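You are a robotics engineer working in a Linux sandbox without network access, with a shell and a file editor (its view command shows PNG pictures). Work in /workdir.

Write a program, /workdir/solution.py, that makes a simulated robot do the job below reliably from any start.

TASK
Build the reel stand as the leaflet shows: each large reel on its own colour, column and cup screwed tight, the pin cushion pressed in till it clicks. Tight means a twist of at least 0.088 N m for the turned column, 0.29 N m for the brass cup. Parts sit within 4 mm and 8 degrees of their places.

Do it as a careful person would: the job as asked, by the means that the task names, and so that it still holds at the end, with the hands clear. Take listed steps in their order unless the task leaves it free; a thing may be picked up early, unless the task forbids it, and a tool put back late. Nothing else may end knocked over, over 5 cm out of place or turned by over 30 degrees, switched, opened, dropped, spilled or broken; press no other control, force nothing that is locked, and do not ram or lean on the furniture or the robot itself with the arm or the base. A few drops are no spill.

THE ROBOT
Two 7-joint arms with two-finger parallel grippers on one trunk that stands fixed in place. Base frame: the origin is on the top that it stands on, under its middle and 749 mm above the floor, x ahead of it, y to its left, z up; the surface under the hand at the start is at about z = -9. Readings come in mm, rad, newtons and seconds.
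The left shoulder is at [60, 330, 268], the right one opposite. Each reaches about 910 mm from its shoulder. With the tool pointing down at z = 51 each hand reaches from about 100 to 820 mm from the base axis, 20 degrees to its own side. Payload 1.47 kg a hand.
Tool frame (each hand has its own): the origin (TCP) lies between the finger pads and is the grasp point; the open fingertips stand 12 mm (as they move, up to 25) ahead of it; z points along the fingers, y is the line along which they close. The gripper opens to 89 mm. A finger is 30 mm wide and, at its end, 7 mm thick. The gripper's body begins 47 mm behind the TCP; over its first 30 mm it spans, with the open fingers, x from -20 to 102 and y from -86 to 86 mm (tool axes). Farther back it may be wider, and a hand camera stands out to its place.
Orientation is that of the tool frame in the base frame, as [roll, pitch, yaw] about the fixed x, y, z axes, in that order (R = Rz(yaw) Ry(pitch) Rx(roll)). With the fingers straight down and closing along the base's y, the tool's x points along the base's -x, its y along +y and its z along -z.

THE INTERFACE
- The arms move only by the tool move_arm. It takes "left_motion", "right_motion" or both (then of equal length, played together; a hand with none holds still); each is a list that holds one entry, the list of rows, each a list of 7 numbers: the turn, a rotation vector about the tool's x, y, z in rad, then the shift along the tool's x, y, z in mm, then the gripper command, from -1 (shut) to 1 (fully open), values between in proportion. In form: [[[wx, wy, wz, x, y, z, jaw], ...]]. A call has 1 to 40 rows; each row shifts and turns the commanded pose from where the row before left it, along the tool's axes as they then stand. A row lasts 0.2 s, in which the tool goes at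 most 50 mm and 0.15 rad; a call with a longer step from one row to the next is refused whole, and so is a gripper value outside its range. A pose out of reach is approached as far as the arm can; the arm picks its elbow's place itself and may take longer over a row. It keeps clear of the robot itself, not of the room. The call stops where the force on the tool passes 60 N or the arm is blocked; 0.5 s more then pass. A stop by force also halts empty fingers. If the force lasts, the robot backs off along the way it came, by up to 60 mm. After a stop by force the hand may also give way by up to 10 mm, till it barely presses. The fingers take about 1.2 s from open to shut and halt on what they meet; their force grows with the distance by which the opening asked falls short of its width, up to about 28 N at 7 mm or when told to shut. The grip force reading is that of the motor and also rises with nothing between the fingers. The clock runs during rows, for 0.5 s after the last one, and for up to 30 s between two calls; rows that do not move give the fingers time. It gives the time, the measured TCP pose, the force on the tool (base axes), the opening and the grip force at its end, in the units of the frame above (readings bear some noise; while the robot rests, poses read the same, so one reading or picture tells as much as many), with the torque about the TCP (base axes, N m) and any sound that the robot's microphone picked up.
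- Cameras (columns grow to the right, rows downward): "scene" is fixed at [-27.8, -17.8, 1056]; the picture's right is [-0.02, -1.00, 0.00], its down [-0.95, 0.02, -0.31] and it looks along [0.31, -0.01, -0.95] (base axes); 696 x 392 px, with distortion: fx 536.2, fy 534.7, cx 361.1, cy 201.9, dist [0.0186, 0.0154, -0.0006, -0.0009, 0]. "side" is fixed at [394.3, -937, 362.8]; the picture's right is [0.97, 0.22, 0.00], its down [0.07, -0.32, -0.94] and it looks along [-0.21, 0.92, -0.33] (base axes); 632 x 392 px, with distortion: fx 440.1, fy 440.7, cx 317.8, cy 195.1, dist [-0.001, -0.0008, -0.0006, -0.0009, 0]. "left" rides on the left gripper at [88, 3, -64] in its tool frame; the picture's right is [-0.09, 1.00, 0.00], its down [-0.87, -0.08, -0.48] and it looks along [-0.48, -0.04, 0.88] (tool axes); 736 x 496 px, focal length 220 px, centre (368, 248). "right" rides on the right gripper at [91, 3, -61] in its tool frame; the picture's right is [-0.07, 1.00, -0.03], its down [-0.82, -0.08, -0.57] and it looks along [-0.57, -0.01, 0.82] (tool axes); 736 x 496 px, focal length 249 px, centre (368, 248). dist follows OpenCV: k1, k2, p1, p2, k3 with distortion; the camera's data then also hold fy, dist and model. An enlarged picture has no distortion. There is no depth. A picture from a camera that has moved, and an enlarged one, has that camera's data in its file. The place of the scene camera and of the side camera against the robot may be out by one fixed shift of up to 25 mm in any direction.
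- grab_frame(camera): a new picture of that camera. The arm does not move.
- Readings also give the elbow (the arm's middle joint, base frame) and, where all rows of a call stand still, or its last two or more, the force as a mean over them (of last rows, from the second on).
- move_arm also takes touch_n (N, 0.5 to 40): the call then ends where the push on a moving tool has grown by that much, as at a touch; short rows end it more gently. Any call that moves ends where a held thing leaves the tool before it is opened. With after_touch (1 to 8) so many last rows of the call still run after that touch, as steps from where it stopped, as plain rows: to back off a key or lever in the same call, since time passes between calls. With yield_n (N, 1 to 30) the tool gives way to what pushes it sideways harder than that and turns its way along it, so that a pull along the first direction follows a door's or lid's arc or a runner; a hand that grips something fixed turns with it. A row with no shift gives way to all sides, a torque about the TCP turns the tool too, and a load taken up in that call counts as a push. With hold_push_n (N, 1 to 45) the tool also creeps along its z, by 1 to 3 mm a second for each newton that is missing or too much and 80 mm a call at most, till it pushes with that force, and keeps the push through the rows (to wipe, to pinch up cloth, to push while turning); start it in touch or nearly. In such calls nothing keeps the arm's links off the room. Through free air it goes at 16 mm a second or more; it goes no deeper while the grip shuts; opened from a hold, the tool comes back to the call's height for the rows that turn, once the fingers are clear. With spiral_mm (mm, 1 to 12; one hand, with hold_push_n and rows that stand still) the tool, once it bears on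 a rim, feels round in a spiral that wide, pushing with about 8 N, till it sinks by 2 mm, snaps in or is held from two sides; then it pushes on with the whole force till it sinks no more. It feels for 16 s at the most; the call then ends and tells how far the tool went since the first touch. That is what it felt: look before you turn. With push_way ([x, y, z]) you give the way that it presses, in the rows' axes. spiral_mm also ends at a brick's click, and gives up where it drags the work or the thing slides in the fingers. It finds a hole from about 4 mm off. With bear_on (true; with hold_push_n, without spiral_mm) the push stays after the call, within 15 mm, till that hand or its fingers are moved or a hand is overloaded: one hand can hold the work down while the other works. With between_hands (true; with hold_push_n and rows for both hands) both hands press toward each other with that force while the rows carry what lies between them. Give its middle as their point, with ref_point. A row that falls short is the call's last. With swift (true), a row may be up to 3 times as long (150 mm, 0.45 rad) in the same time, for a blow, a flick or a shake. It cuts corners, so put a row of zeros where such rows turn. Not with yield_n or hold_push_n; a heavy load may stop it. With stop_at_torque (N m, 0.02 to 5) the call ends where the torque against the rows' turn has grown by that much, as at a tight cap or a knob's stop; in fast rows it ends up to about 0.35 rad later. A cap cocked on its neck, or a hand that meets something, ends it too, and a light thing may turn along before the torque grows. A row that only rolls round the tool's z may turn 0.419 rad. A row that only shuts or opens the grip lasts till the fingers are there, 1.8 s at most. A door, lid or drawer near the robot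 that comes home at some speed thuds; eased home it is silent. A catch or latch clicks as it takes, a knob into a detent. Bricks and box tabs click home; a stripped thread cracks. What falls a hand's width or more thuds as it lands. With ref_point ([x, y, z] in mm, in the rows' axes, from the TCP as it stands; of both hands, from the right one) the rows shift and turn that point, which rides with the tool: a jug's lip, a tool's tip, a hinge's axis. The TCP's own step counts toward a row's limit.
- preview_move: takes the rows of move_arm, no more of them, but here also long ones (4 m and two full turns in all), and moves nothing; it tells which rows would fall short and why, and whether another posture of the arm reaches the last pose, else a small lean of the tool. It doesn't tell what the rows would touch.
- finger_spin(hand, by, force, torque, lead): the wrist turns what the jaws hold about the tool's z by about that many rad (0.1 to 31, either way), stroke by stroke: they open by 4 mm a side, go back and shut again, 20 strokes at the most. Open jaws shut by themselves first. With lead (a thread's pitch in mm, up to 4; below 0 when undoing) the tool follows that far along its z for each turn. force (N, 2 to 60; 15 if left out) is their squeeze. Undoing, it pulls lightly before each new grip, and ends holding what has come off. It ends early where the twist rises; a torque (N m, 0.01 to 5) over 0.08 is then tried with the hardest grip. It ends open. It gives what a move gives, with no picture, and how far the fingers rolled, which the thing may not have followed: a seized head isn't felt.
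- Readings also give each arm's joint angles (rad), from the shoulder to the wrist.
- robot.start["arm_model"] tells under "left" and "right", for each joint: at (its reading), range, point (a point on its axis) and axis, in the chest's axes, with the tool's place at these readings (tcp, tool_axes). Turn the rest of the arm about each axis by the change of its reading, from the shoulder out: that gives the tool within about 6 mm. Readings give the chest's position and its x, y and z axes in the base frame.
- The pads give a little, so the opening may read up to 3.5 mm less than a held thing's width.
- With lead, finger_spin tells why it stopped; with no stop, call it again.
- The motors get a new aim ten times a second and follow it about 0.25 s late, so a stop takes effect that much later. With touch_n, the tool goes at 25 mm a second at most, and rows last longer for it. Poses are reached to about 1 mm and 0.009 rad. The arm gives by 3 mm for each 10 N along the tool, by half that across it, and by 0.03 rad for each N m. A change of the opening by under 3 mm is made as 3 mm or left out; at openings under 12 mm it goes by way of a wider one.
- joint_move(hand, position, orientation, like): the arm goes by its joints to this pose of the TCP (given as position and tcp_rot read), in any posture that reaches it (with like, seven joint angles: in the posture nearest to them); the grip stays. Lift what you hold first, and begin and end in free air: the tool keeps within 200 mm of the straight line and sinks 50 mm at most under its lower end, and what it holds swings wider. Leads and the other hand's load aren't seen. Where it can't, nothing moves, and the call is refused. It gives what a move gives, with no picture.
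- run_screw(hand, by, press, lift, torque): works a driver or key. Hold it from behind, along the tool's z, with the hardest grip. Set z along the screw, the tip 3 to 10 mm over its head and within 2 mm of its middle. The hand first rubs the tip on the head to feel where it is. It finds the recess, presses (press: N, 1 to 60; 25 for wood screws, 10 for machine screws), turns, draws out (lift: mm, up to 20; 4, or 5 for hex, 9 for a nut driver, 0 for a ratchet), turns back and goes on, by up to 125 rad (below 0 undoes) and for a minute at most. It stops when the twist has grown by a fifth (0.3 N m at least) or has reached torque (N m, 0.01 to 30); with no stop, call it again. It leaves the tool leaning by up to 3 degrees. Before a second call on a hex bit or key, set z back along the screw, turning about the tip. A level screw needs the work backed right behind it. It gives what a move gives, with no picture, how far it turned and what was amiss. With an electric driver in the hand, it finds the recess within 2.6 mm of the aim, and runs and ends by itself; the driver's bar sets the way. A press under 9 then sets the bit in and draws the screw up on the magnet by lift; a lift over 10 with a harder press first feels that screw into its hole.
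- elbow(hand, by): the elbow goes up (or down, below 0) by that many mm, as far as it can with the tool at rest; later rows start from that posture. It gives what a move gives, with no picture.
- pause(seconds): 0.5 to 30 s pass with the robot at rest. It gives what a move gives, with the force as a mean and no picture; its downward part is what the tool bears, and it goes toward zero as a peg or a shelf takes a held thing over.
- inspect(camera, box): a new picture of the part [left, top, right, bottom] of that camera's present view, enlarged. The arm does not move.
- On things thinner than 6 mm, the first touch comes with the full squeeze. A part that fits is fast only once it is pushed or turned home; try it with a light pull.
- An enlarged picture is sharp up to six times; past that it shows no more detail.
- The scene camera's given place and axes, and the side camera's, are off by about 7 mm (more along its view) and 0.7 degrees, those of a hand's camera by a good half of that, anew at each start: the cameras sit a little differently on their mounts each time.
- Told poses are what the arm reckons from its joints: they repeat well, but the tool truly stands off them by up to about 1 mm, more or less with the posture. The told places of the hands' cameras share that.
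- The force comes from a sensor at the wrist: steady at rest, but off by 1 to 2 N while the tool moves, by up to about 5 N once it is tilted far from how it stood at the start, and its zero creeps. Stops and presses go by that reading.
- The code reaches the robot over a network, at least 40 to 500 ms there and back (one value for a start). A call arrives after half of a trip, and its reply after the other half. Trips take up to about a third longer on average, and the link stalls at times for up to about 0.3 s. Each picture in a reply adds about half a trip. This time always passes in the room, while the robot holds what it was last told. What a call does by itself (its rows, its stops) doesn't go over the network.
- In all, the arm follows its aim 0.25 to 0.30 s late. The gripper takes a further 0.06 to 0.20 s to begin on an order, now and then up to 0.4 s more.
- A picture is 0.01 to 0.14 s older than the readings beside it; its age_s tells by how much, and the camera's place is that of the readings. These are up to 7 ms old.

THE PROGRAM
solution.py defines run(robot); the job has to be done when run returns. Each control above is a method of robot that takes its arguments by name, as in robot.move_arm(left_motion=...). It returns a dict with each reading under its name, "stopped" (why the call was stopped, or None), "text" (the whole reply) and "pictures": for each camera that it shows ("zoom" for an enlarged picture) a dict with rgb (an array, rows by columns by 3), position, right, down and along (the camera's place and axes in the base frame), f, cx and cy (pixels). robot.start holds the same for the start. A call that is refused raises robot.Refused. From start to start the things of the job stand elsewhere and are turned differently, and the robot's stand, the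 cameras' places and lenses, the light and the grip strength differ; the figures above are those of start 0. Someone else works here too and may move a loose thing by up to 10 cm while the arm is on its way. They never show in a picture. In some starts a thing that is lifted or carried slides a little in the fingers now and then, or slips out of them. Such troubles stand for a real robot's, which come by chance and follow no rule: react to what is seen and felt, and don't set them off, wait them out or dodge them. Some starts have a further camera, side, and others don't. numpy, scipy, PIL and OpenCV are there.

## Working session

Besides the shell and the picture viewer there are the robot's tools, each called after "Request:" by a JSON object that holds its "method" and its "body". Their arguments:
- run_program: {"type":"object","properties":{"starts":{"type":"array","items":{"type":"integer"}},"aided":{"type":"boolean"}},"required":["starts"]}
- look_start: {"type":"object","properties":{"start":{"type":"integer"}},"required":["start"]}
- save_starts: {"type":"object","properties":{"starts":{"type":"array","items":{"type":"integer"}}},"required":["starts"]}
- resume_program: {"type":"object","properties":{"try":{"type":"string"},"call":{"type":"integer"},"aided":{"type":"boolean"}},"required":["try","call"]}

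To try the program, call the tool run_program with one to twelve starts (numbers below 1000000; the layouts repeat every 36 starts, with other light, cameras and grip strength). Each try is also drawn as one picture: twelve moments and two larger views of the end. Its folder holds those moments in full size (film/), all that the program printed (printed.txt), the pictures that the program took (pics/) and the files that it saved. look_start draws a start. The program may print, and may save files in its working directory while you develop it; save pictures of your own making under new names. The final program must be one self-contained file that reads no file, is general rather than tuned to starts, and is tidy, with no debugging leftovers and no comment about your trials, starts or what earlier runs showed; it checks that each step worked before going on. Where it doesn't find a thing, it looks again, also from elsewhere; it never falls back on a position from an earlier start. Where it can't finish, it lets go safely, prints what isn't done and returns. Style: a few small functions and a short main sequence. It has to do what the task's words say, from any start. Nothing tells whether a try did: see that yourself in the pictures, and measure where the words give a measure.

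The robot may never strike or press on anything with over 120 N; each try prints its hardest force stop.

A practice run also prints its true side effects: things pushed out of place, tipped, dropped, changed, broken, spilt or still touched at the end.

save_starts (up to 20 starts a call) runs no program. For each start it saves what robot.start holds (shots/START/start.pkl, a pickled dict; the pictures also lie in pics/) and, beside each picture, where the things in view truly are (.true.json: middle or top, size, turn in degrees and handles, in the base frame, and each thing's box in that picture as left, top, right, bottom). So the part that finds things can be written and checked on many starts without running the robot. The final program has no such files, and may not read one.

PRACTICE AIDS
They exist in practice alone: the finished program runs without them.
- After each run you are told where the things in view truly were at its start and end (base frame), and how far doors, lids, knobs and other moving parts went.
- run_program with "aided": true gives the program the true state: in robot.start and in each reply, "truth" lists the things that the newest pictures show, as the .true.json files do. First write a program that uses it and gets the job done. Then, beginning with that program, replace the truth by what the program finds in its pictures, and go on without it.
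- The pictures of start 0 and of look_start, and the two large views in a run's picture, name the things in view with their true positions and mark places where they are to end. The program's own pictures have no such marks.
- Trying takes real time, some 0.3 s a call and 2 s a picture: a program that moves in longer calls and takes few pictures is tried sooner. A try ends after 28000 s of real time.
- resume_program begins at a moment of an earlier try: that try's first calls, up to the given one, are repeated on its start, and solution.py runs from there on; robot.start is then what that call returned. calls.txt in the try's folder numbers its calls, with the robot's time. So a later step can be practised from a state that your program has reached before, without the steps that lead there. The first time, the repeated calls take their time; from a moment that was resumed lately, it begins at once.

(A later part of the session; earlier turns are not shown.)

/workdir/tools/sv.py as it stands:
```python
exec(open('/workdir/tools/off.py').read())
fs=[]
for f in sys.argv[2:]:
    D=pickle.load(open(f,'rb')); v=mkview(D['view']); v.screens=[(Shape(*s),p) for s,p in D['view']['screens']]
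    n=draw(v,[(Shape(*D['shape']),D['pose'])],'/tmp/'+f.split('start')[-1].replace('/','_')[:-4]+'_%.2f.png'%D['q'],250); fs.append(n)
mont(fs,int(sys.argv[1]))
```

```bash
cd /workdir && cat src/g_handle.py src/h_job.py
```

```text
# ---------------------------------------------------------------- handling

LEANS = (0, -0.15, 0.15, -0.3, 0.3, -0.45, -0.6, 0.6, -0.8)
FOOT_LEANS = (-pi / 2, pi / 2, pi)


def grasp(part, lean):
    """The tool's pose on a part, and the part's width there.

    `lean` is the angle from straight above the upright part. From a right angle on, the fingers
    keep to the foot and leave the top to the other hand.
    """
    if abs(lean) < 1:
        tool = shift(z=part.waist) @ turn(y=pi + lean) @ shift(10 * np.clip(lean / 0.3, -1, 1), 0, -TIP)
        return tool, part.width(part.waist, part.height)
    edge = part.waist - 4
    width = part.width(edge - 30, edge)
    if lean == pi:
        return shift(z=edge - TIP), width
    return shift(z=edge - 15) @ turn(y=pi + lean) @ shift(z=min(9, width / 2 - 0.8) - TIP), width


def placings(bench, arm, part, hold, width):
    """The ways to bring a held part to its seat, as (effort, arm, the tool's pose)."""
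    tools = [bench.seat(part) @ turn(z=spin) @ inv(hold) for spin in around(4 if part.name == "tier" else 20)]
    return [(effort(bench, arm, tool, width + PLAY, part), arm, tool) for tool in tools]


def onward_effort(bench, arm, part, lean):
    """What it takes to get a part from this grasp to its seat, if need be by setting it down between."""
    tool, width = grasp(part, lean)
    if lean in FOOT_LEANS:
        return 60 if lean == pi / 2 else 20
    return 12 * abs(lean) + min(25, *(cost for cost, *_ in placings(bench, arm, part, inv(tool), width)))


def side_grasps(bench, arm, part):
    """The ways to take a part by its sides, as (effort, arm, the tool's pose, width, lean)."""
    level = 0 if part.pose[2, 2] > 0.99 else bearing(part.pose[2])  # a spin with both fingers at one height
    for lean in LEANS + FOOT_LEANS:
        tool, width = grasp(part, lean)
        tools = [part.pose @ turn(z=level + spin) @ tool for spin in around(24)]
        costs = [effort(bench, arm, tool, width + PLAY, part) + 40 * abs(tool[2, 1]) for tool in tools]
        if min(costs) < np.inf:
            onward = onward_effort(bench, arm, part, lean)
            yield from ((cost + onward, arm, tool, width, lean) for cost, tool in zip(costs, tools))


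def odd_grasps(bench, arm, part):
    """Further ways to take a part, by an end or by both, which only serve to get it out of a tight spot."""
    points = apply(part.pose, surface(part.shape.bodies[0][1]).reshape(-1, 3))
    deep = min(7, part.middle[2] - points[:, 2].min() - 1)
    spins = around(4) if abs(part.pose[2, 2]) < 0.2 else around(2) + pi / 2
    for spin, aside, tilt, roll in product(spins, np.linspace(-0.45, 0.45, 7), (0, -0.3, 0.3, -0.6), (0, -0.25, 0.25)):
        tips = pointing(part.middle, bearing(part.pose[:, 2]) + spin) @ shift(aside * part.height, 0, deep)
        tool = shift(z=10 * abs(tilt)) @ tips @ turn(roll, tilt) @ shift(z=-TIP)
        x, y, z = apply(inv(tool), points).T
        width, inner = (2 * y[(abs(x) < 15 - rim) & (z < TIP - rim / 3)].max(initial=0) for rim in (-2, 4))
        if width - 0.3 < inner and 0 < width < 70:
            cost = effort(bench, arm, tool, width + PLAY, part)
            yield cost + 20 * abs(aside) + 10 * norm([tilt, roll]), arm, tool, width, None


def take(arm, goal, width):
    """Feels its way to a pose with open fingers, and shuts them on something of this width."""
    arm.grip(width + PLAY)
    for step in (5, 2):
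        arm.move(goal, step, touch_n=5)
        if norm(place(goal) - place(arm.pose)) > 3:
            raise Failed("the fingers were held up on their way")
    arm.grip(0)
    if abs(arm.read("opening") - width) > 2 + 0.08 * width:
        arm.grip(width + PLAY)
        raise Failed("the fingers did not get hold")


def release(arm):
    if arm.load:
        arm.load.pose = arm.pose @ arm.hold
    arm.load = None
    arm.grip(arm.read("opening") + PLAY)


def hover_to_take(bench, part):
    """Brings a hand over a part. Gives the arm, the tool's pose, the width and the lean of the grasp."""
    def options(kind):
        return [option for arm in bench.arms for option in kind(bench, arm, part)]

    try:
        return hover(bench, options(side_grasps), f"the {part.name}")
    except OutOfReach:
        return hover(bench, options(odd_grasps), f"the {part.name}")


def pick_up(bench, part):
    """Lifts a part. Gives the arm that has it and the lean of its grasp."""
    bench.misses.append(part.middle)
    arm, tool, width, lean = hover_to_take(bench, part)
    tool = inv(part.pose) @ tool
    part.pose = part.lay = locate(bench, arm, part)
    take(arm, part.pose @ tool, width)
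    bench.misses.pop()
    hold = inv(arm.pose) @ part.pose
    arm.load, arm.hold, part.pose = part, shift(y=-part.middle_at(hold)[1]) @ hold, None
    arm.move(HOVER @ arm.pose, 12)
    return arm, lean


def hand_over(bench, giver, lean):
    """Passes a part that is held by its foot to the other hand, which takes it by the top."""
    part, taker, tilt = giver.load, bench.other(giver), abs(lean) / 2
    travel(bench, giver, pointing((320, 0, 170 + 80 * tilt), giver.side * pi / 2, tilt) @ turn(z=pi))
    tool, width = grasp(part, 0)
    goal = min((giver.pose @ giver.hold @ turn(z=spin) @ tool for spin in around(360)), key=lambda goal: goal[2, 0])
    glide(bench, taker, shift(y=taker.side * 80) @ goal @ shift(z=-70))
    taker.move(goal @ shift(z=-70))
    take(taker, goal, width)
    release(giver)
    taker.load, taker.hold, part.pose = part, inv(tool), None
    giver.move(giver.pose @ shift(z=-50))
    giver.move(shift(y=giver.side * 100) @ giver.pose)
    return taker


def set_down(bench, arm):
    """Puts the held part on a free spot within easy reach: upright if it is held by the top, else as it lay."""
    part, gap = arm.load, arm.read("opening") + PLAY
    rest = np.eye(4) if arm.hold[2, 2] < -0.65 else part.lay
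    points = apply(rest, part.shape.rims())
    tool = shift(*-points.mean(0)[:2], -points[:, 2].min()) @ rest @ inv(arm.hold)
    spots = box((180, 440), (-300, 300), (bench.table, bench.table), 12)[::2]
    room = np.minimum(bench.clearance(spots) - np.ptp(points, axis=0)[:2].max() / 2, 45)
    handy = np.min([norm(spots[:, :2] - each.model["point"][0, :2], axis=1) for each in bench.arms], 0)
    costs = -room - 0.2 * handy.clip(0, 300) + 0.02 * norm(spots - place(arm.pose), axis=1)
    goals = [(costs[index], shift(*spots[index]) @ turn(z=spin) @ tool)
             for index in np.argsort(costs)[:100:10] for spin in around(8) if room[index] > 0]
    _, goal = hover(bench, [(cost + effort(bench, arm, goal, gap), arm, goal) for cost, goal in goals], "a free spot")
    arm.move(shift(z=-8) @ goal, 2, touch_n=3)
    release(arm)
    part.pose = goal @ arm.hold
    arm.move(HOVER @ arm.pose, 12)


def make_room(bench, part):
    """Moves away the loose part that crowds this one most."""
    others = [other for other in bench.loose if other is not part and other.pose is not None]
    for other in sorted(others, key=lambda other: norm(other.middle - part.middle))[:1]:
        if norm(other.middle - part.middle) < 50 + part.height / 2 and other.name != "pin":
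            set_down(bench, pick_up(bench, other)[0])


def fetch(bench, part):
    """Gets a part into a hand that can bring it to its seat."""
    if bench.missed(part.middle):
        make_room(bench, part)
    for _ in range(3):
        arm, lean = pick_up(bench, part)
        if lean in (-pi / 2, pi):
            arm = hand_over(bench, arm, lean)
        if lean is not None and min(cost for cost, *_ in placings(bench, arm, part, arm.hold, arm.read("opening"))) < 25:
            return arm
        set_down(bench, arm)
    raise Failed(f"no hand can bring the {part.name} to its place")


def look_at_stand(bench, arm, part):
    host = bench.host(part)
    bench.set_stand(host, locate(bench, arm, host))


def check_hold(bench, arm):
    """Looks how the part sits between the fingers, and allows for it if it has slid."""
    part, expected = arm.load, arm.pose @ arm.hold
    view, pivot = arm.look(part.shape, expected, 12, past_load=False), arm.pose @ shift(z=12)
    view.screens = bench.screens(place(expected), part)
    pose = sweep(view, part.shape, expected, pivot, (5, 0, 6, 0, 0.15, 0))
    pose, quality = fit(view, part.shape, pose, pivot, (1, 0.3, 1, 0, 0.03, 0))
    if quality > 0.8:
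        arm.hold = inv(arm.pose) @ pose


def insert(bench, arm):
    """Lowers the held part onto its seat. If it stays high, the hand looks again and feels round for the hole."""
    def goal():
        return bench.seat(part) @ spin @ inv(arm.hold)

    def short():
        return arm.pose[2, 3] - goal()[2, 3] > part.proud + 3

    part = arm.load
    _, tool = hover(bench, placings(bench, arm, part, arm.hold, arm.read("opening")), f"the {part.name}'s place")
    spin = inv(bench.seat(part)) @ tool @ arm.hold
    for force, rows, feel in ((8, 12, {}), (15, 3, {"spiral_mm": 4})):
        look_at_stand(bench, arm, part)
        for above, step in ((part.depth + 12, 4), (part.depth + 5, 4), (-6, 1.5)):
            if arm.move(shift(z=above) @ goal(), step, touch_n=5):
                break
        if short():
            arm.press(force, rows, **feel)
        if short():
            check_hold(bench, arm)
        if not short():
            release(arm)
        arm.move(HOVER @ arm.pose, 12)
        if not arm.load:
            return
    raise Failed(f"the {part.name} does not go home")


def check_seated(bench, arm, part):
    look_at_stand(bench, arm, part)
    seat = bench.seat(part)
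    view = arm.look(part.shape, seat, 18)
    view.screens = bench.screens(place(seat), part)
    pose = sweep(view, part.shape, seat, seat, (1, 1, 8, 0, 0, 0))
    pose, quality = fit(view, part.shape, pose, seat, (0.3, 0.3, 2, 0, 0, 0.05))
    if quality < 0.5 or norm(place(pose) - place(seat)) > 3.5:
        raise Failed(f"the {part.name} is not seen in its place")


# ---------------------------------------------------------------- fastening

TWISTS = {"column": (0.088, 0.2), "cup": (0.29, 0.44)}  # N m: what counts as tight, and what is aimed at


def reach_over(bench, part, tool, gap):
    """Brings the handier arm straight over a part on the stand. Gives it and its pose down on the part."""
    options = [(arm, pointing(place(bench.seat(part) @ tool), arm.outward(place(bench.base.pose)) + pi))
               for arm in bench.arms]
    arm, goal = hover(bench, [(effort(bench, arm, goal, gap, part) + norm(place(arm.pose - goal)) / 100, arm, goal)
                              for arm, goal in options], f"the {part.name}")
    look_at_stand(bench, arm, part)
    return arm, shift(*place(bench.seat(part) @ tool) - place(goal)) @ goal


def stroke(arm, zero, aim):
    """Turns the gripped part on till the wrist or the thread is at its end. Gives the most twist that it bore.

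    The push keeps the base from turning along.
    """
    twists = [0]
    while arm.roll_left() > 0.2 and max(twists) < aim and not max(twists[-6:]) < max(twists) > aim / 2:
        force, spin = (8, 0.02) if twists[-1] > 0.04 else (4, 0.15)
        arm.press(force, 2, spin)
        twists.append(arm.read("ft_torque")[2] - zero)
    return max(twists)


def screw(bench, part, tight, aim):
    tool, width = grasp(part, 0)
    arm, goal = reach_over(bench, part, shift(z=part.proud) @ tool, width + PLAY)
    arm.grip(width + PLAY)
    for _ in range(8):
        back = arm.roll_left() - 5.5
        arm.play([[0, 0, back / 16, 0, 0, 0]] * 16 + [[0] * 6] * 5)
        zero = arm.read("ft_torque")[2]
        take(arm, pointing(place(goal), bearing(-arm.pose[:, 0])), width)
        twist = stroke(arm, zero, aim)
        goal = arm.pose
        arm.grip(width + PLAY)
        if twist > tight + 0.04:
            arm.move(HOVER @ arm.pose, 12)
            return arm
    raise Failed(f"the {part.name} does not get tight")


def nip_up(bench):
    """Work on the tier can ease the column's thread; a twist on the cup's rim draws it tight again."""
    cup = next(thing for thing in bench.built if thing.name == "cup")
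    screw(bench, replace(cup, waist=0.7 * cup.height, proud=0), *TWISTS["column"])


def press_home(bench, part, told):
    """Presses on the part with shut fingers, harder each time, till it has clicked."""
    def clicked():
        return any("snap" in text or "click" in text for text in bench.link.told[told:])

    arm, goal = reach_over(bench, part, shift(z=part.height + TIP), 0)
    arm.grip(0)
    for force in (25, 45, 45):
        arm.move(shift(z=-4) @ goal, 3, touch_n=4)
        arm.press(force, 12)
        arm.move(HOVER @ goal, 12)
        if clicked():
            return arm
    raise Failed(f"the {part.name} does not click")


# ---------------------------------------------------------------- the job

def clear_hands(bench):
    """Frees both hands, puts down what they hold, and takes them out of the way."""
    for arm in bench.arms:
        if arm.load is None or arm.read("opening") < 2:
            arm.load = None
            release(arm)
    for arm in sorted(bench.arms, key=lambda arm: (bool(arm.load), arm.side * arm.pose[1, 3])):
        if arm.pose[2, 3] < 400:
            arm.move(HOVER @ arm.pose if arm.pose[2, 2] < -0.8 else arm.pose @ shift(z=-70), 12)
        if arm.load:
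            set_down(bench, arm)
        park(bench, arm)


def add_part(bench, part):
    """Puts the next part on the stand; after a mishap it takes stock and tries again."""
    told, bench.misses, bench.tried = len(bench.link.told), [], []
    for attempt in range(7):
        try:
            if attempt or part.pose is None:
                clear_hands(bench)
                survey(bench)
            if part.pose is None:
                raise Failed(f"the {part.name} is not to be seen")
            if norm(place(part.pose) - place(bench.seat(part))) > 8:
                if part.host == "cup":
                    nip_up(bench)
                arm = fetch(bench, part)
                insert(bench, arm)
            else:
                arm, _ = reach_over(bench, part, shift(z=130), 0)
            if part.name in TWISTS:
                arm = screw(bench, part, *TWISTS[part.name])
            elif part.proud:
                arm = press_home(bench, part, told)
            return check_seated(bench, arm, part)
        except Failed as mishap:
            print(f"{part.name}: {mishap}")
    raise Failed(f"the {part.name} could not be fitted")


def run(robot):
    bench = Bench(robot)
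    try:
        for arm in bench.arms:
            arm.move(shift(min(0, 420 - arm.pose[0, 3]), 0, max(0, 300 - arm.pose[2, 3])) @ arm.pose)
        while bench.loose:
            add_part(bench, bench.loose[0])
            bench.tick_off()
        print("The reel stand is built.")
    except Failed as reason:
        print(f"Stopped, as {reason}. Not done: {', '.join(part.name for part in bench.loose)}.")
    try:
        clear_hands(bench)
    except Failed as reason:
        print(f"The hands could not be cleared: {reason}.")
```

```bash
cd /workdir && ls runs | tail -20; d=$(ls -d runs/*_start209); ls $d | head -30; ls $d/film; grep -nE "PART|FAILED|DROP|heard|seated|calibrated|SPIRAL|HOLD" $d/log.txt | cut -c1-220 | tail -70
```

```text
025_start26
025_start27
025_start28
026_start24
026_start25
026_start29
026_start30
026_start31
026_start32
026_start33
026_start34
026_start35
027_start184
027_start198
027_start200
027_start204
027_start209
027_start210
027_start213
027_start215
calls.txt
film
film.png
log.txt
pics
printed.txt
solution.py
sv5.pkl
sv6.pkl
v0487_locate.pkl
v0513_locate.pkl
v0519_hold.pkl
v0522_locate.pkl
v0532_locate.pkl
v0646_locate.pkl
v0648_seated.pkl
v0655_locate.pkl
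v0665_locate.pkl
v0671_locate.pkl
v0673_seated.pkl
v0678_locate.pkl
v0689_locate.pkl
v0695_locate.pkl
v0697_seated.pkl
v0705_locate.pkl
v0716_locate.pkl
v0722_locate.pkl
v0724_seated.pkl
v0733_locate.pkl
v0743_locate.pkl
00_0s.png
01_50s.png
02_102s.png
03_203s.png
04_319s.png
05_499s.png
06_688s.png
07_890s.png
08_1099s.png
09_1506s.png
10_1853s.png
11_2212s.png
1:4 PART column t 3.6 cpu 1
3:102 FAILED in calibrate the views of the base do not agree q 0.90
4:102 FAILED in survey the views of the base do not agree q 0.90
6:198 FAILED in calibrate the views of the base do not agree q 0.90
7:198 FAILED in survey the views of the base do not agree q 0.90
9:293 FAILED in calibrate the views of the base do not agree q 0.89
10:293 FAILED in survey the views of the base do not agree q 0.89
12:387 FAILED in calibrate the views of the base do not agree q 0.89
13:387 FAILED in survey the views of the base do not agree q 0.89
15:483 calibrated s 178.4 [273.4  69.4  -0.3   0.    0.   31.2] mount [-1.9  5.3 -3.  -0.   0.2 -0.3] [ 1.4  0.2 -3.2 -0.   0.4  0.3] res [13.4 28.3] views 14.0
28:519    HOLD column q 0.92 foot [-0.7 -0.7  4.1] tilt [-0.  -0.8  0. ] TRUE turned colum d [-1.8  0.4 -0.6] tilt 1
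128:648    seated column q 0.92 [0.7 0.9 1.3 2.2] TRUE turned colum d [-1.3  0.5 -0. ] tilt 0
130:649 PART large reel t 1017.0 cpu 103
140:673    seated large reel q 0.97 [ 1.2  0.2 -0.  -0.1] TRUE large red re d [ 0.3  1.1 -0.3] tilt 0
141:673 PART large reel t 1061.1 cpu 108
151:697    seated large reel q 0.96 [ 0.1 -0.4 -0.2  0.9] TRUE large yellow d [-0.2 -1.2 -0.3] tilt 0
152:697 PART large reel t 1102.3 cpu 111
162:724    seated large reel q 0.97 [ 0.6  0.6 -0.1 -1.3] TRUE large green  d [ 1.3 -0.7 -0.3] tilt 0
163:724 PART large reel t 1154.4 cpu 117
173:751    seated large reel q 0.97 [ 0.9 -0.4 -0.  -0.8] TRUE large blue r d [ 0.   1.1 -0.3] tilt 0
174:751 PART large reel t 1202.5 cpu 122
184:775    seated large reel q 0.95 [ 0.  -0.3  0.4 -0.8] TRUE large pink r d [-0.6  0.5 -0.3] tilt 0
185:775 PART tier t 1247.1 cpu 127
195:797    seated tier q 0.97 [ 0.5 -0.5 -0.1  0.1] TRUE upper tier d [-1.  -0.4  0.2] tilt 0
197:798 PART cup t 1288.0 cpu 131
380:1025    seated cup q 0.94 [0.1 1.  0.1 0.1] TRUE upper tier d [ -1.5   0.1 -29.5] tilt 0
382:1026 PART pin t 1636.4 cpu 138
392:1049    seated pin q 0.95 [-0.8  0.6 -2.9  0.9] TRUE brass pin d [-0.5  0.7 -0.7] tilt 0
393:1049 PART pin t 1678.9 cpu 142
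402:1070    HOLD pin q 0.92 foot [-6.2 -0.6  4.2] tilt [ 0.  -1.4  0. ] TRUE brass pin d [ 1.3 -5.   4.6] tilt 1
406:1075       l p [272.5, 105.4, 137.3] j7 -0.737 F [-1.2, -0.1, 0.8] Tz 0.0 o 6.8 g 27.7 SPIRAL  [-2.2, 5.1, -11.9]  it sank and bears again, or is held fro
409:1080    seated pin q 0.96 [-0.1 -0.6  0.6 -4.5] TRUE brass pin d [-1.8 -0.2 -0.7] tilt 0
410:1080 PART pin t 1740.1 cpu 148
421:1104    seated pin q 0.95 [-1.  -0.2 -2.2  0.9] TRUE brass pin d [-1.1  0.  -0.7] tilt 0
422:1104 PART pin t 1784.5 cpu 153
433:1128    seated pin q 0.95 [ 0.2  0.7 -2.4 -0.7] TRUE brass pin d [-0.4  0.1 -0.7] tilt 0
434:1128 PART small reel t 1828.8 cpu 158
444:1150    seated small reel q 0.96 [ 0.8  0.5 -0.7 -0. ] TRUE small white  d [ 0.4  1.3 -0.6] tilt 0
445:1150 PART small reel t 1869.5 cpu 163
448:1159 FAILED in take the fingers did not get hold q 0.96
460:1221    seated small reel q 0.96 [ 0.9 -1.3 -0.1 -0.1] TRUE small white  d [ 0.1 -0.5 -0.6] tilt 0
461:1221 PART small reel t 2012.6 cpu 203
462:1223 FAILED in glide joint_move was refused: it found no way there; nothing moved q 0.96
463:1224 FAILED in glide joint_move was refused: it found no way there; nothing moved q 0.96
464:1225 FAILED in glide joint_move was refused: it found no way there; nothing moved q 0.96
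465:1226 FAILED in glide joint_move was refused: it found no way there; nothing moved q 0.96
466:1227 FAILED in glide joint_move was refused: it found no way there; nothing moved q 0.96
467:1228 FAILED in glide joint_move was refused: it found no way there; nothing moved q 0.96
468:1229 FAILED in glide joint_move was refused: it found no way there; nothing moved q 0.96
478:1251    seated small reel q 0.94 [-0.4 -0.2 -1.2  0.1] TRUE small white  d [-1.7 -1.3 -0.6] tilt 0
479:1251 PART small reel t 2060.2 cpu 208
489:1277    seated small reel q 0.50 [-0.8 -0.8 -1.  -0.2] TRUE small white  d [-0.9 -3.1 -0.6] tilt 0
490:1277 PART cushion t 2106.9 cpu 212
508:1322     ['heard: snap, thud']
512:1326    seated cushion q 0.92 [-0.1 -0.  -0.6  1. ] TRUE upper tier d [ -0.3   0.4 -51.3] tilt 0
```

```bash
cd /workdir && cat dev/hooks.py; cat dev/drops.py; cat tools/mk; cat tools/simall; ls tools dev
```

```text
# ---- development hooks
import pickle, time, traceback, os
np.set_printoptions(precision=1, suppress=True, linewidth=200)
cv2.setNumThreads(1)
_log = open('log.txt', 'w', buffering=1); _S = dict(n=0, v=0, q=0, bench=None, view=None)
def LOG(*a): print(_S['n'], *a, file=_log)
def six(T): return np.r_[place(T), np.degrees(rotvec(T))]
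def plain(items): return [((s.bodies, s.edges, s.discs), p) for s, p in items]
def vd(v): return dict(v.__dict__, image=np.float16(v.image), hand=plain(v.hand), screens=plain(v.screens), mount=v.mount.copy(), fields={})
_call = Link.__call__
def call(self, control, **k):
    _S['n'] += 1
    r = _call(self, control, **k)
    if 'heard' in r['text']: LOG('   ', [l for l in r['text'].split('\n') if 'heard' in l])
    if 'short' in r['text']: LOG('   ', [l[:150] for l in r['text'].split('\n') if 'short' in l or 'reach' in l])
    if r['stopped'] or 'hold_push_n' in k:
        h = k.get('hand') or ('left' if 'left_motion' in k else 'right')
        LOG('     ', h[0], 'p', r[h + '_position'], 'j7', r[h + '_joint angles'][6], 'F', r[h + '_force'], 'Tz', r[h + '_ft_torque'][2], 'o', r[h + '_opening'], 'g', r[h + '_finger_force'],
            ('SPIRAL ' + ' '.join(l.split(':')[-1] for l in r['text'].split('\n') if 'since the first' in l)) if 'spiral_mm' in k else '', (r['stopped'] or '').replace('the force on the tool changed by as much as was asked', 'touch').split('):')[-1].split(';')[0][:40])
    return r
Link.__call__ = call
def TRUE(point, cam='scene'):
    b = _S['bench']
    if 'truth' not in b.link.robot.start: return ''
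    _S['n'] += 1
    T = b.link.robot.grab_frame(camera=cam)['truth']
    t = min(T, key=lambda t: norm(t['centre'] - point))
    return f"TRUE {t['name'][:12]} d {t['centre'] - point} tilt {t['tilt']}"
def wrapf(name, after=None, before=None):
    f = globals()[name]
    def g(*a, **k):
        pre = before(*a) if before else None
        try: r = f(*a, **k)
        except Failed as e:
            LOG('FAILED in', name, e, 'q %.2f' % _S['q'])
            if name in ('locate', 'check_hold', 'check_seated'): keep(name + '_bad')
            raise
        if after: after(r, pre, *a)
        return r
    globals()[name] = g
def keep(tag):
    v, shape, guess, pose = _S['view']
    pickle.dump(dict(view=vd(v), shape=plain([(shape, 0)])[0][0], guess=_S.get('guess'), pose=pose, q=_S['q']), open(f"v{_S['n']:04d}_{tag}.pkl", 'wb'))
def a_fit(r, pre, view, shape, guess, *a): _S['q'] = r[1]; _S['view'] = view, shape, guess, r[0]
wrapf('fit', a_fit)
wrapf('sweep', lambda r, pre, v, s, g, *a: _S.update(guess=g))
def a_over(r, pre, b): _S['views'] = r; _S['bench'] = b
wrapf('overlook', a_over)
wrapf('calibrate', lambda r, pre, b: LOG('calibrated', 's %.1f' % (180 * b.scale), six(b.base.pose), 'mount', *[six(arm.mount) for arm in b.arms], 'res', np.percentile(10 * abs(_S['ls'].fun[:-12]), [90, 100]), 'views', (len(_S['ls'].fun) - 12) / 15))
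def a_survey(r, pre, b):
    LOG('survey base', six(b.base.pose)[[0, 1, 5]], '; '.join(f'{t.name[:5]} ' + ('None' if t.pose is None else str(t.middle.round().astype(int)) + ('' if t.pose[2, 2] > .99 else 'T%d' % np.degrees(np.arccos(t.pose[2, 2].clip(-1, 1))))) for t in [b.block] + b.loose), 'cpu %.0f' % time.process_time())
    pickle.dump(dict(views=[vd(v) for v in _S['views']], base=b.base.pose, scale=b.scale, leaflet=b.leaflet.pose, built=len(b.built), before=pre, misses=b.misses, found=[t.pose for t in [b.block] + b.loose]), open(f'sv{b.surveys}.pkl', 'wb'))
wrapf('survey', a_survey, lambda b: [t.pose for t in [b.block] + b.loose])
def a_locate(r, pre, b, arm, t):
    LOG('   locate', t.name, arm.name[0], 'q %.2f' % _S['q'], 'at', place(r), 'moved', apply(r, [0, 0, t.height / 2])[:2] - t.middle[:2], '%.1f' % six(r @ inv(t.pose))[5]); keep('locate')
wrapf('locate', a_locate)
def a_hold(r, pre, b, arm):
    seen = inv(arm.pose) @ _S['view'][3]
    LOG('   HOLD', arm.load.name, 'q %.2f' % _S['q'], 'foot', place(seen) - place(pre), 'tilt', six(seen @ inv(pre))[3:], TRUE(apply(arm.pose @ arm.hold, [0, 0, arm.load.height / 2]), arm.name)); keep('hold')
wrapf('check_hold', a_hold, lambda b, arm: arm.hold.copy())
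def a_hover(r, pre, b, options, what):
    o = sorted(options, key=lambda o: o[0]); k = [x[2] is r[1] for x in o].index(True)
    LOG('  hover', what, r[0].name, place(r[1]), 'tilt %.2f' % np.arccos(-r[1][2, 2].clip(-1, 1)), 'rank', k, 'cost %.1f' % o[k][0], 'of', sum(x[0] < np.inf for x in o), r[3:])
wrapf('hover', a_hover)
wrapf('take', lambda r, pre, arm, goal, w: LOG('   took', arm.read('opening'), 'of %.1f' % w, 'off', place(inv(goal) @ arm.pose)))
wrapf('insert', lambda r, pre, b, arm: LOG('   inserted', place(pre.pose) - place(b.seat(pre))), lambda b, arm: arm.load)
def a_seated(r, pre, b, arm, p):
    LOG('   seated', p.name, 'q %.2f' % _S['q'], six(inv(b.seat(p)) @ _S['view'][3])[[0, 1, 2, 5]], TRUE(apply(b.seat(p), [0, 0, p.height / 2]), arm.name)); keep('seated')
wrapf('check_seated', a_seated)
wrapf('stroke', lambda r, pre, *a: LOG('   stroke twist', r))
wrapf('add_part', None, lambda b, p: LOG('PART', p.name, 't', b.link.readings['time'], 'cpu %.0f' % time.process_time()))
for _n in ('set_down', 'make_room', 'hand_over', 'clear_hands', 'press_home', 'screw'): wrapf(_n, lambda r, pre, *a, n=_n: LOG('  done', n))
wrapf('look_at_stand', None, lambda b, arm, p: arm.load and LOG('   hold', p.name, TRUE(p.middle_at(arm.pose @ arm.hold), arm.name), 'x', arm.pose[:3, 0]))
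wrapf('linear_sum_assignment', lambda r, pre, c: LOG('   hues', (10 * c[r] ** .5), 'next', 10 * np.sort(c, 1)[:, 1:2].ravel() ** .5))
wrapf('glide'); wrapf('least_squares', lambda r, *a: _S.update(ls=r))

import fcntl
_fp = find_parts
def find_parts(*a):
    try: f = open('/tmp/lock%d' % (os.getpid() % 2), 'a'); fcntl.flock(f, fcntl.LOCK_EX)
    except OSError: f = None
    return _fp(*a)
def a_yaws(r, pre, b, p):
    if 'truth' in b.link.robot.start and p.name in ('column', 'tier', 'cup', 'cushion'):
        _S['n'] += 1
        LOG('   YAWS', [(t['name'][:5], t['centre'], t['yaw']) for t in b.link.robot.grab_frame(camera=min(b.arms, key=lambda a: a.pose[2, 3]).name)['truth'] if 'tier' in t['name'] or 'base' in t['name'] or 'column' in t['name']])
wrapf('add_part', a_yaws)

# ---- practice only: let go of some parts on the way, to exercise the recovery
_swing = Arm.swing; _dropped = set()
def swing(self, joints):
    b = _S['bench']
    if self.load and self.load.name not in _dropped:
        rng = _S.setdefault('rng', np.random.default_rng(int(abs(b.base.pose[0, 3]) * 1000)))
        if rng.random() < {'column': .12, 'tier': .2, 'cup': .35, 'cushion': .35}.get(self.load.name, .2):
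            _dropped.add(self.load.name); now = self.read('joint angles')
            _swing(self, now + rng.uniform(.1, .9) * (joints - now)); LOG('DROP', self.load.name, place(self.pose))
            self.grip(self.read('opening') + 12); self.grip(0); raise Failed('dropped for practice')
    _swing(self, joints)
Arm.swing = swing
#!/bin/bash
cd /workdir; cat src/[a-y]_*.py "$@" > solution.py; cd /tmp && python3 -c "import sys; sys.path.insert(0,'/workdir'); import solution" ; wc -l /workdir/solution.py
export OMP_NUM_THREADS=1 OPENBLAS_NUM_THREADS=1; cd /workdir; printf '%s\n' ${@:-$(ls lay | grep -v _ | sed 's/.pkl//')} | xargs -P2 -n1 python3 tools/sim.py 2>&1 | grep -vE '^[a-z ]+: ' | sort -n
dev:
drops.py
e1.py
e10.py
e11.py
e12.py
e13.py
e2.py
e3.py
e4.py
e5.py
e6.py
e7.py
e8.py
e9.py
hooks.py
lib0.py
svonly.py

tools:
dv.py
ed.py
holds.py
mk
mont.py
mosaic.py
off.py
pr
sim.py
simall
sv.py
svv.py
tf
tfind.py
truth.py
why.py
```

```bash
cd /workdir && d=runs/027_start209; sed -n 434,520p $d/log.txt | grep -v refused | cut -c1-260
```

```text
1128 PART small reel t 1828.8 cpu 158
1131   hover the small reel left [518.3 229.7  38.1] tilt 0.00 rank 0 cost 2.2 of 238 (0,)
1132    locate small reel l q 0.95 at [517.9 231.5  -0.3] moved [-0.4  1.8] 0.0
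1136    took 24.1 of 24.8 off [-0.3  1.1 -0.5]
1140   hover the small reel's place left [329.1  85.6 142.7] tilt 0.00 rank 0 cost 1.8 of 8 ()
1141    hold small reel TRUE small white  d [-0.9  0.2  0.2] tilt 0 x [1.  0.3 0. ]
1142    locate tier l q 0.90 at [290.   65.7  88.9] moved [-0.5 -0. ] 0.8
1145       l p [328.7, 86.6, 141.8] j7 0.717 F [-1.0, -0.2, 0.5] Tz 0.01 o 24.1 g 28.7   touch
1147    inserted [ 0.5  0.4 -0.9]
1148    locate tier l q 0.88 at [289.9  65.6  88.9] moved [-0.1 -0.1] -0.5
1150    seated small reel q 0.96 [ 0.8  0.5 -0.7 -0. ] TRUE small white  d [ 0.4  1.3 -0.6] tilt 0
1150 PART small reel t 1869.5 cpu 163
1153   hover the small reel left [554.2 332.3  38.1] tilt 0.00 rank 0 cost 2.9 of 164 (0,)
1154    locate small reel l q 0.96 at [554.1 332.4  -0.3] moved [-0.1  0.1] 0.8
1159 FAILED in take the fingers did not get hold q 0.96
1165   done clear_hands
1196 survey base [290.7  65.2  27.4] block [ 399 -177   10]; small [510 390  15]; small [ 149 -262   15]; small [ 305 -342   15]; cushi [469 201  15] cpu 198
1202   hover the small reel left [509.7 389.6  38.1] tilt 0.00 rank 0 cost 5.2 of 205 (0,)
1203    locate small reel l q 0.95 at [510.  390.1  -0.3] moved [0.3 0.5] 4.4
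1207    took 24.4 of 24.8 off [ 0.2 -0.7  0.1]
1211   hover the small reel's place left [270.6 103.7 142.1] tilt 0.01 rank 0 cost 1.3 of 6 ()
1212    hold small reel TRUE small white  d [-0.4  0.3  1.1] tilt 0 x [ 0.5 -0.9  0. ]
1213    locate tier l q 0.91 at [291.1  65.7  88.9] moved [0.5 0.5] 0.2
1216       l p [271.5, 103.8, 141.0] j7 -0.813 F [-1.1, -0.3, 0.3] Tz 0.01 o 24.4 g 28.5   touch
1218    inserted [ 0.6 -0.3 -1.1]
1219    locate tier l q 0.91 at [291.   65.8  88.9] moved [-0.1  0.1] -0.1
1221    seated small reel q 0.96 [ 0.9 -1.3 -0.1 -0.1] TRUE small white  d [ 0.1 -0.5 -0.6] tilt 0
1221 PART small reel t 2012.6 cpu 203
1232   hover the small reel left [ 147.3 -264.1   39.9] tilt 0.30 rank 7 cost 7.2 of 98 (-0.3,)
1233    locate small reel l q 0.96 at [ 148.5 -262.2   -0.3] moved [-0.5  0.2] 0.4
1237    took 24.1 of 24.8 off [-0.5  0.8  0.3]
1241   hover the small reel's place left [249.5  44.8 143.9] tilt 0.30 rank 0 cost 1.7 of 4 ()
1242    hold small reel TRUE small white  d [-1.1  0.   1.2] tilt 0 x [ 0.9  0.3 -0.3]
1243    locate tier l q 0.92 at [291.1  66.9  88.9] moved [0.1 1.1] 0.2
1246       l p [249.4, 44.7, 142.8] j7 0.675 F [-0.4, 0.4, 0.0] Tz 0.01 o 24.1 g 27.6   touch
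1248    inserted [-0.4 -1.1 -1.1]
1249    locate tier l q 0.92 at [291.2  66.7  88.9] moved [ 0.1 -0.2] 0.2
1251    seated small reel q 0.94 [-0.4 -0.2 -1.2  0.1] TRUE small white  d [-1.7 -1.3 -0.6] tilt 0
1251 PART small reel t 2060.2 cpu 208
1258   hover the small reel right [ 304.8 -342.2   38.1] tilt 0.00 rank 0 cost 1.9 of 244 (0,)
1259    locate small reel r q 0.96 at [ 304.4 -340.9   -0.3] moved [-0.4  1.2] -4.4
1263    took 23.1 of 24.8 off [0.1 0.8 0.2]
1267   hover the small reel's place right [311.5  28.3 142. ] tilt 0.00 rank 0 cost 1.7 of 6 ()
1268    hold small reel TRUE small white  d [ 1.1 -1.9 -0.4] tilt 0 x [-0.5  0.9  0. ]
1269    locate tier r q 0.82 at [288.7  67.5  88.9] moved [-2.4  0.8] -0.4
1272       r p [308.7, 28.8, 141.6] j7 -1.129 F [-0.3, -0.4, 0.8] Tz 0.01 o 23.1 g 27.5   touch
1274    inserted [-0.2 -0.2 -0.4]
1275    locate tier r q 0.74 at [288.7  67.6  88.9] moved [-0.   0.1] 2.9
1277    seated small reel q 0.50 [-0.8 -0.8 -1.  -0.2] TRUE small white  d [-0.9 -3.1 -0.6] tilt 0
1277 PART cushion t 2106.9 cpu 212
1280   hover the cup right [288.7  67.6 161.9] tilt 0.00 rank 0 cost 4.1 of 2 ()
1281    locate tier r q 0.88 at [289.1  67.1  88.9] moved [ 0.4 -0.6] -3.4
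1287    took 42.8 of 43.6 off [ 0.3  0.8 -0.7]
1288       r p [288.5, 67.7, 162.6] j7 -2.327 F [-1.2, -1.5, 5.2] Tz 0.75 o 42.8 g 27.0  
1288    stroke twist 0.75
1290   done screw
1299   hover the cushion left [468.5 201.5  35.1] tilt 0.00 rank 0 cost 3.2 of 315 (0,)
1300    locate cushion l q 0.89 at [469.3 201.5  -0.3] moved [0.8 0. ] 0.3
1304    took 43.2 of 42.6 off [ 0.3 -0.  -0. ]
1308   hover the cushion's place left [289.4  66.8 173.8] tilt 0.01 rank 0 cost 2.7 of 19 ()
1309    hold cushion TRUE small white  d [ -16.4   37.9 -105.1] tilt 0 x [ 1.  -0.3  0. ]
1310    locate cup l q 0.96 at [291.1  66.3 116.6] moved [ 1.9 -0.8] 4.8
1313       l p [290.9, 65.9, 173.6] j7 0.192 F [-1.2, -0.1, 0.2] Tz 0.01 o 43.2 g 26.3   touch
1315    inserted [-0.4 -0.3 -0.2]
1318   hover the cushion left [291.1  66.3 192.7] tilt 0.00 rank 0 cost 1.3 of 2 ()
1319    locate cup l q 0.93 at [290.6  65.7 116.6] moved [-0.5 -0.6] 1.6
1321       l p [291.0, 66.3, 194.7] j7 -0.44 F [-1.0, 0.2, 0.2] Tz 0.0 o 0.0 g 22.7   touch
1322     ['heard: snap, thud']
1322       l p [291.3, 66.1, 193.5] j7 -0.438 F [-9.4, 6.5, 24.4] Tz 0.0 o 0.0 g 22.1  
1323   done press_home
1324    locate cup l q 0.89 at [290.3  65.6 116.6] moved [-0.2 -0.1] -0.7
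1326    seated cushion q 0.92 [-0.1 -0.  -0.6  1. ] TRUE upper tier d [ -0.3   0.4 -51.3] tilt 0
1327    YAWS [('reel ', [289.0, 66.0, 27.0], 115.0), ('upper', [290.0, 66.0, 102.0], -65.0), ('turne', [289.0, 66.0, 72.0], -94.0)]
1333   done clear_hands
```

View /workdir/runs/027_start209/film.png

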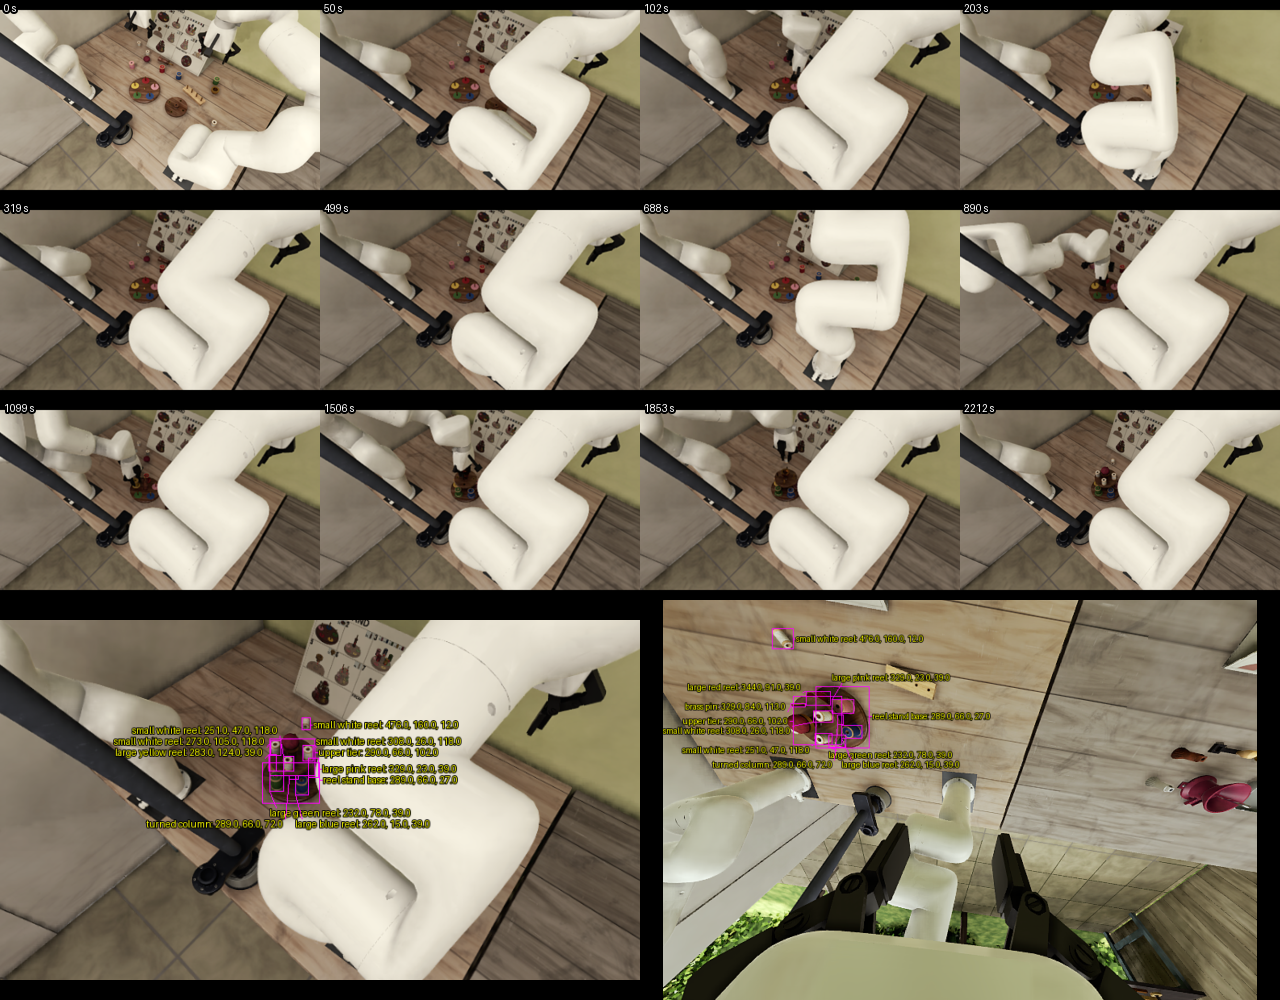

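```bash
cd /workdir && d=runs/027_start209; python3 tools/sv.py 3 $d/v1281* $d/v1310* $d/v1319* $d/v1324* $d/v1326* $d/v1277*; sed -n '1318,1326p' $d/calls.txt | cut -c1-300
```

```text
1318 2200.3 s inspect
1319 2201.0 s grab_frame
1320 2201.6 s grab_frame
1321 2203.4 s move_arm
1322 2204.9 s move_arm
1323 2207.1 s move_arm
1324 2209.2 s joint_move
1325 2210.4 s joint_move
1326 2211.5 s move_arm
```

View /tmp/m1.png

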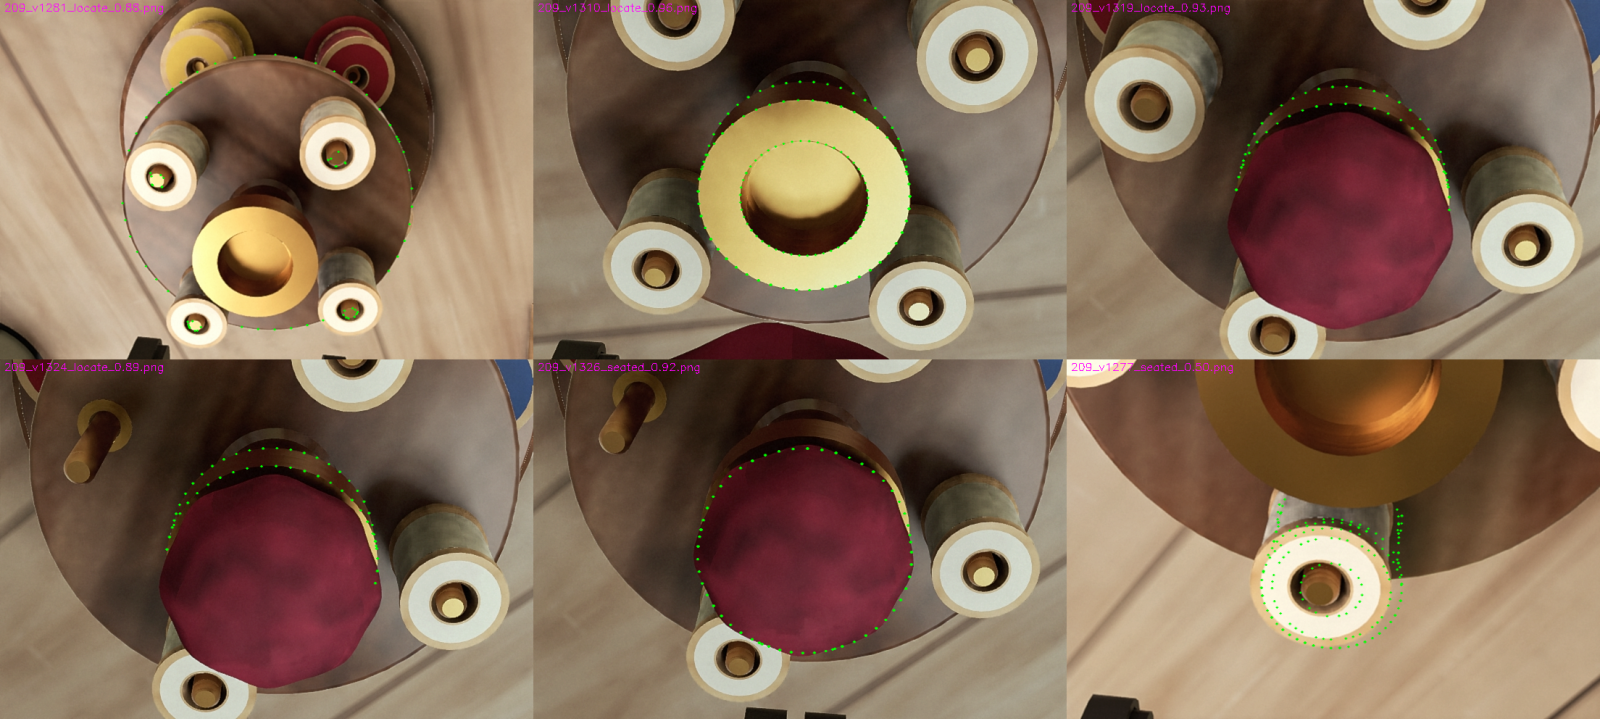

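```bash
cd /workdir && grep -h -A1 "heard" runs/0[12]*/log.txt | grep -A1 snap | grep -v '^--' | paste - - | awk '{$1="";print}' | cut -c1-170 | tail -50
```

```text
 ['heard: snap'] 630 r p [308.4, -6.0, 187.4] j7 -0.007 F [-7.4, -8.6, 25.8] Tz 0.0 o 0.0
 ['heard: snap'] 767 r p [273.5, 55.0, 195.0] j7 -0.005 F [-6.4, -11.5, 25.7] Tz 0.01 o 0.0
 ['heard: snap'] 721 l p [373.3, 124.5, 187.9] j7 0.005 F [-8.6, 7.3, 24.4] Tz -0.02 o 0.0
 ['heard: snap'] 629 r p [282.5, 48.6, 172.0] j7 -0.084 F [-0.2, 1.0, 0.7] Tz -0.01 o 42.7 touch
 ['heard: snap'] 931 l p [305.2, 23.9, 192.9] j7 -0.002 F [-5.8, 9.8, 25.3] Tz 0.01 o 0.0
 ['heard: snap'] 666 l p [314.8, -103.8, 172.8] j7 0.009 F [-0.7, -0.7, -0.8] Tz -0.01 o 43.3 touch
 ['heard: snap'] 626 l p [307.1, -30.4, 190.6] j7 0.0 F [-6.1, 9.3, 25.0] Tz -0.01 o 0.0
 ['heard: snap'] 718 r p [259.6, 41.5, 184.7] j7 -0.007 F [-5.9, -10.1, 24.2] Tz -0.03 o 0.0
 ['heard: snap'] 657 r p [316.9, 71.6, 186.2] j7 0.005 F [-5.2, -9.0, 24.6] Tz 0.04 o 0.0
 ['heard: snap'] 690 r p [279.3, 113.0, 208.9] j7 0.017 F [-3.9, -7.6, 23.7] Tz 0.0 o 0.0
 ['heard: snap'] 630 r p [291.1, 94.3, 190.5] j7 0.014 F [-5.6, -9.2, 24.8] Tz 0.02 o 0.0
 ['heard: snap'] 933 l p [328.9, 17.3, 191.0] j7 -0.01 F [-7.3, 6.7, 23.6] Tz 0.02 o 0.0 g 22.1
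 ['heard: snap'] 1136 r p [273.1, -39.6, 195.2] j7 -0.01 F [-6.7, -10.7, 25.4] Tz 0.03 o 0.0 g 22.0
 ['heard: snap'] 810 l p [247.2, 174.1, 194.5] j7 -0.625 F [-5.9, 7.0, 25.2] Tz 0.0 o 0.0 g 21.9
 ['heard: snap'] 763 l p [269.4, -90.7, 181.8] j7 0.068 F [-6.2, 9.8, 24.7] Tz 0.01 o 0.0 g 22.4
 ['heard: snap, thud'] 1322 l p [291.3, 66.1, 193.5] j7 -0.438 F [-9.4, 6.5, 24.4] Tz 0.0 o 0.0 g 22.1
 ['heard: snap'] 800 r p [241.6, -121.8, 199.7] j7 -0.614 F [-9.0, -10.0, 26.2] Tz -0.01 o 0.0 g 21.9
 ['heard: snap'] 894 r p [295.7, 8.9, 196.6] j7 -0.209 F [-7.6, -7.5, 23.3] Tz 0.04 o 0.0 g 22.4
```

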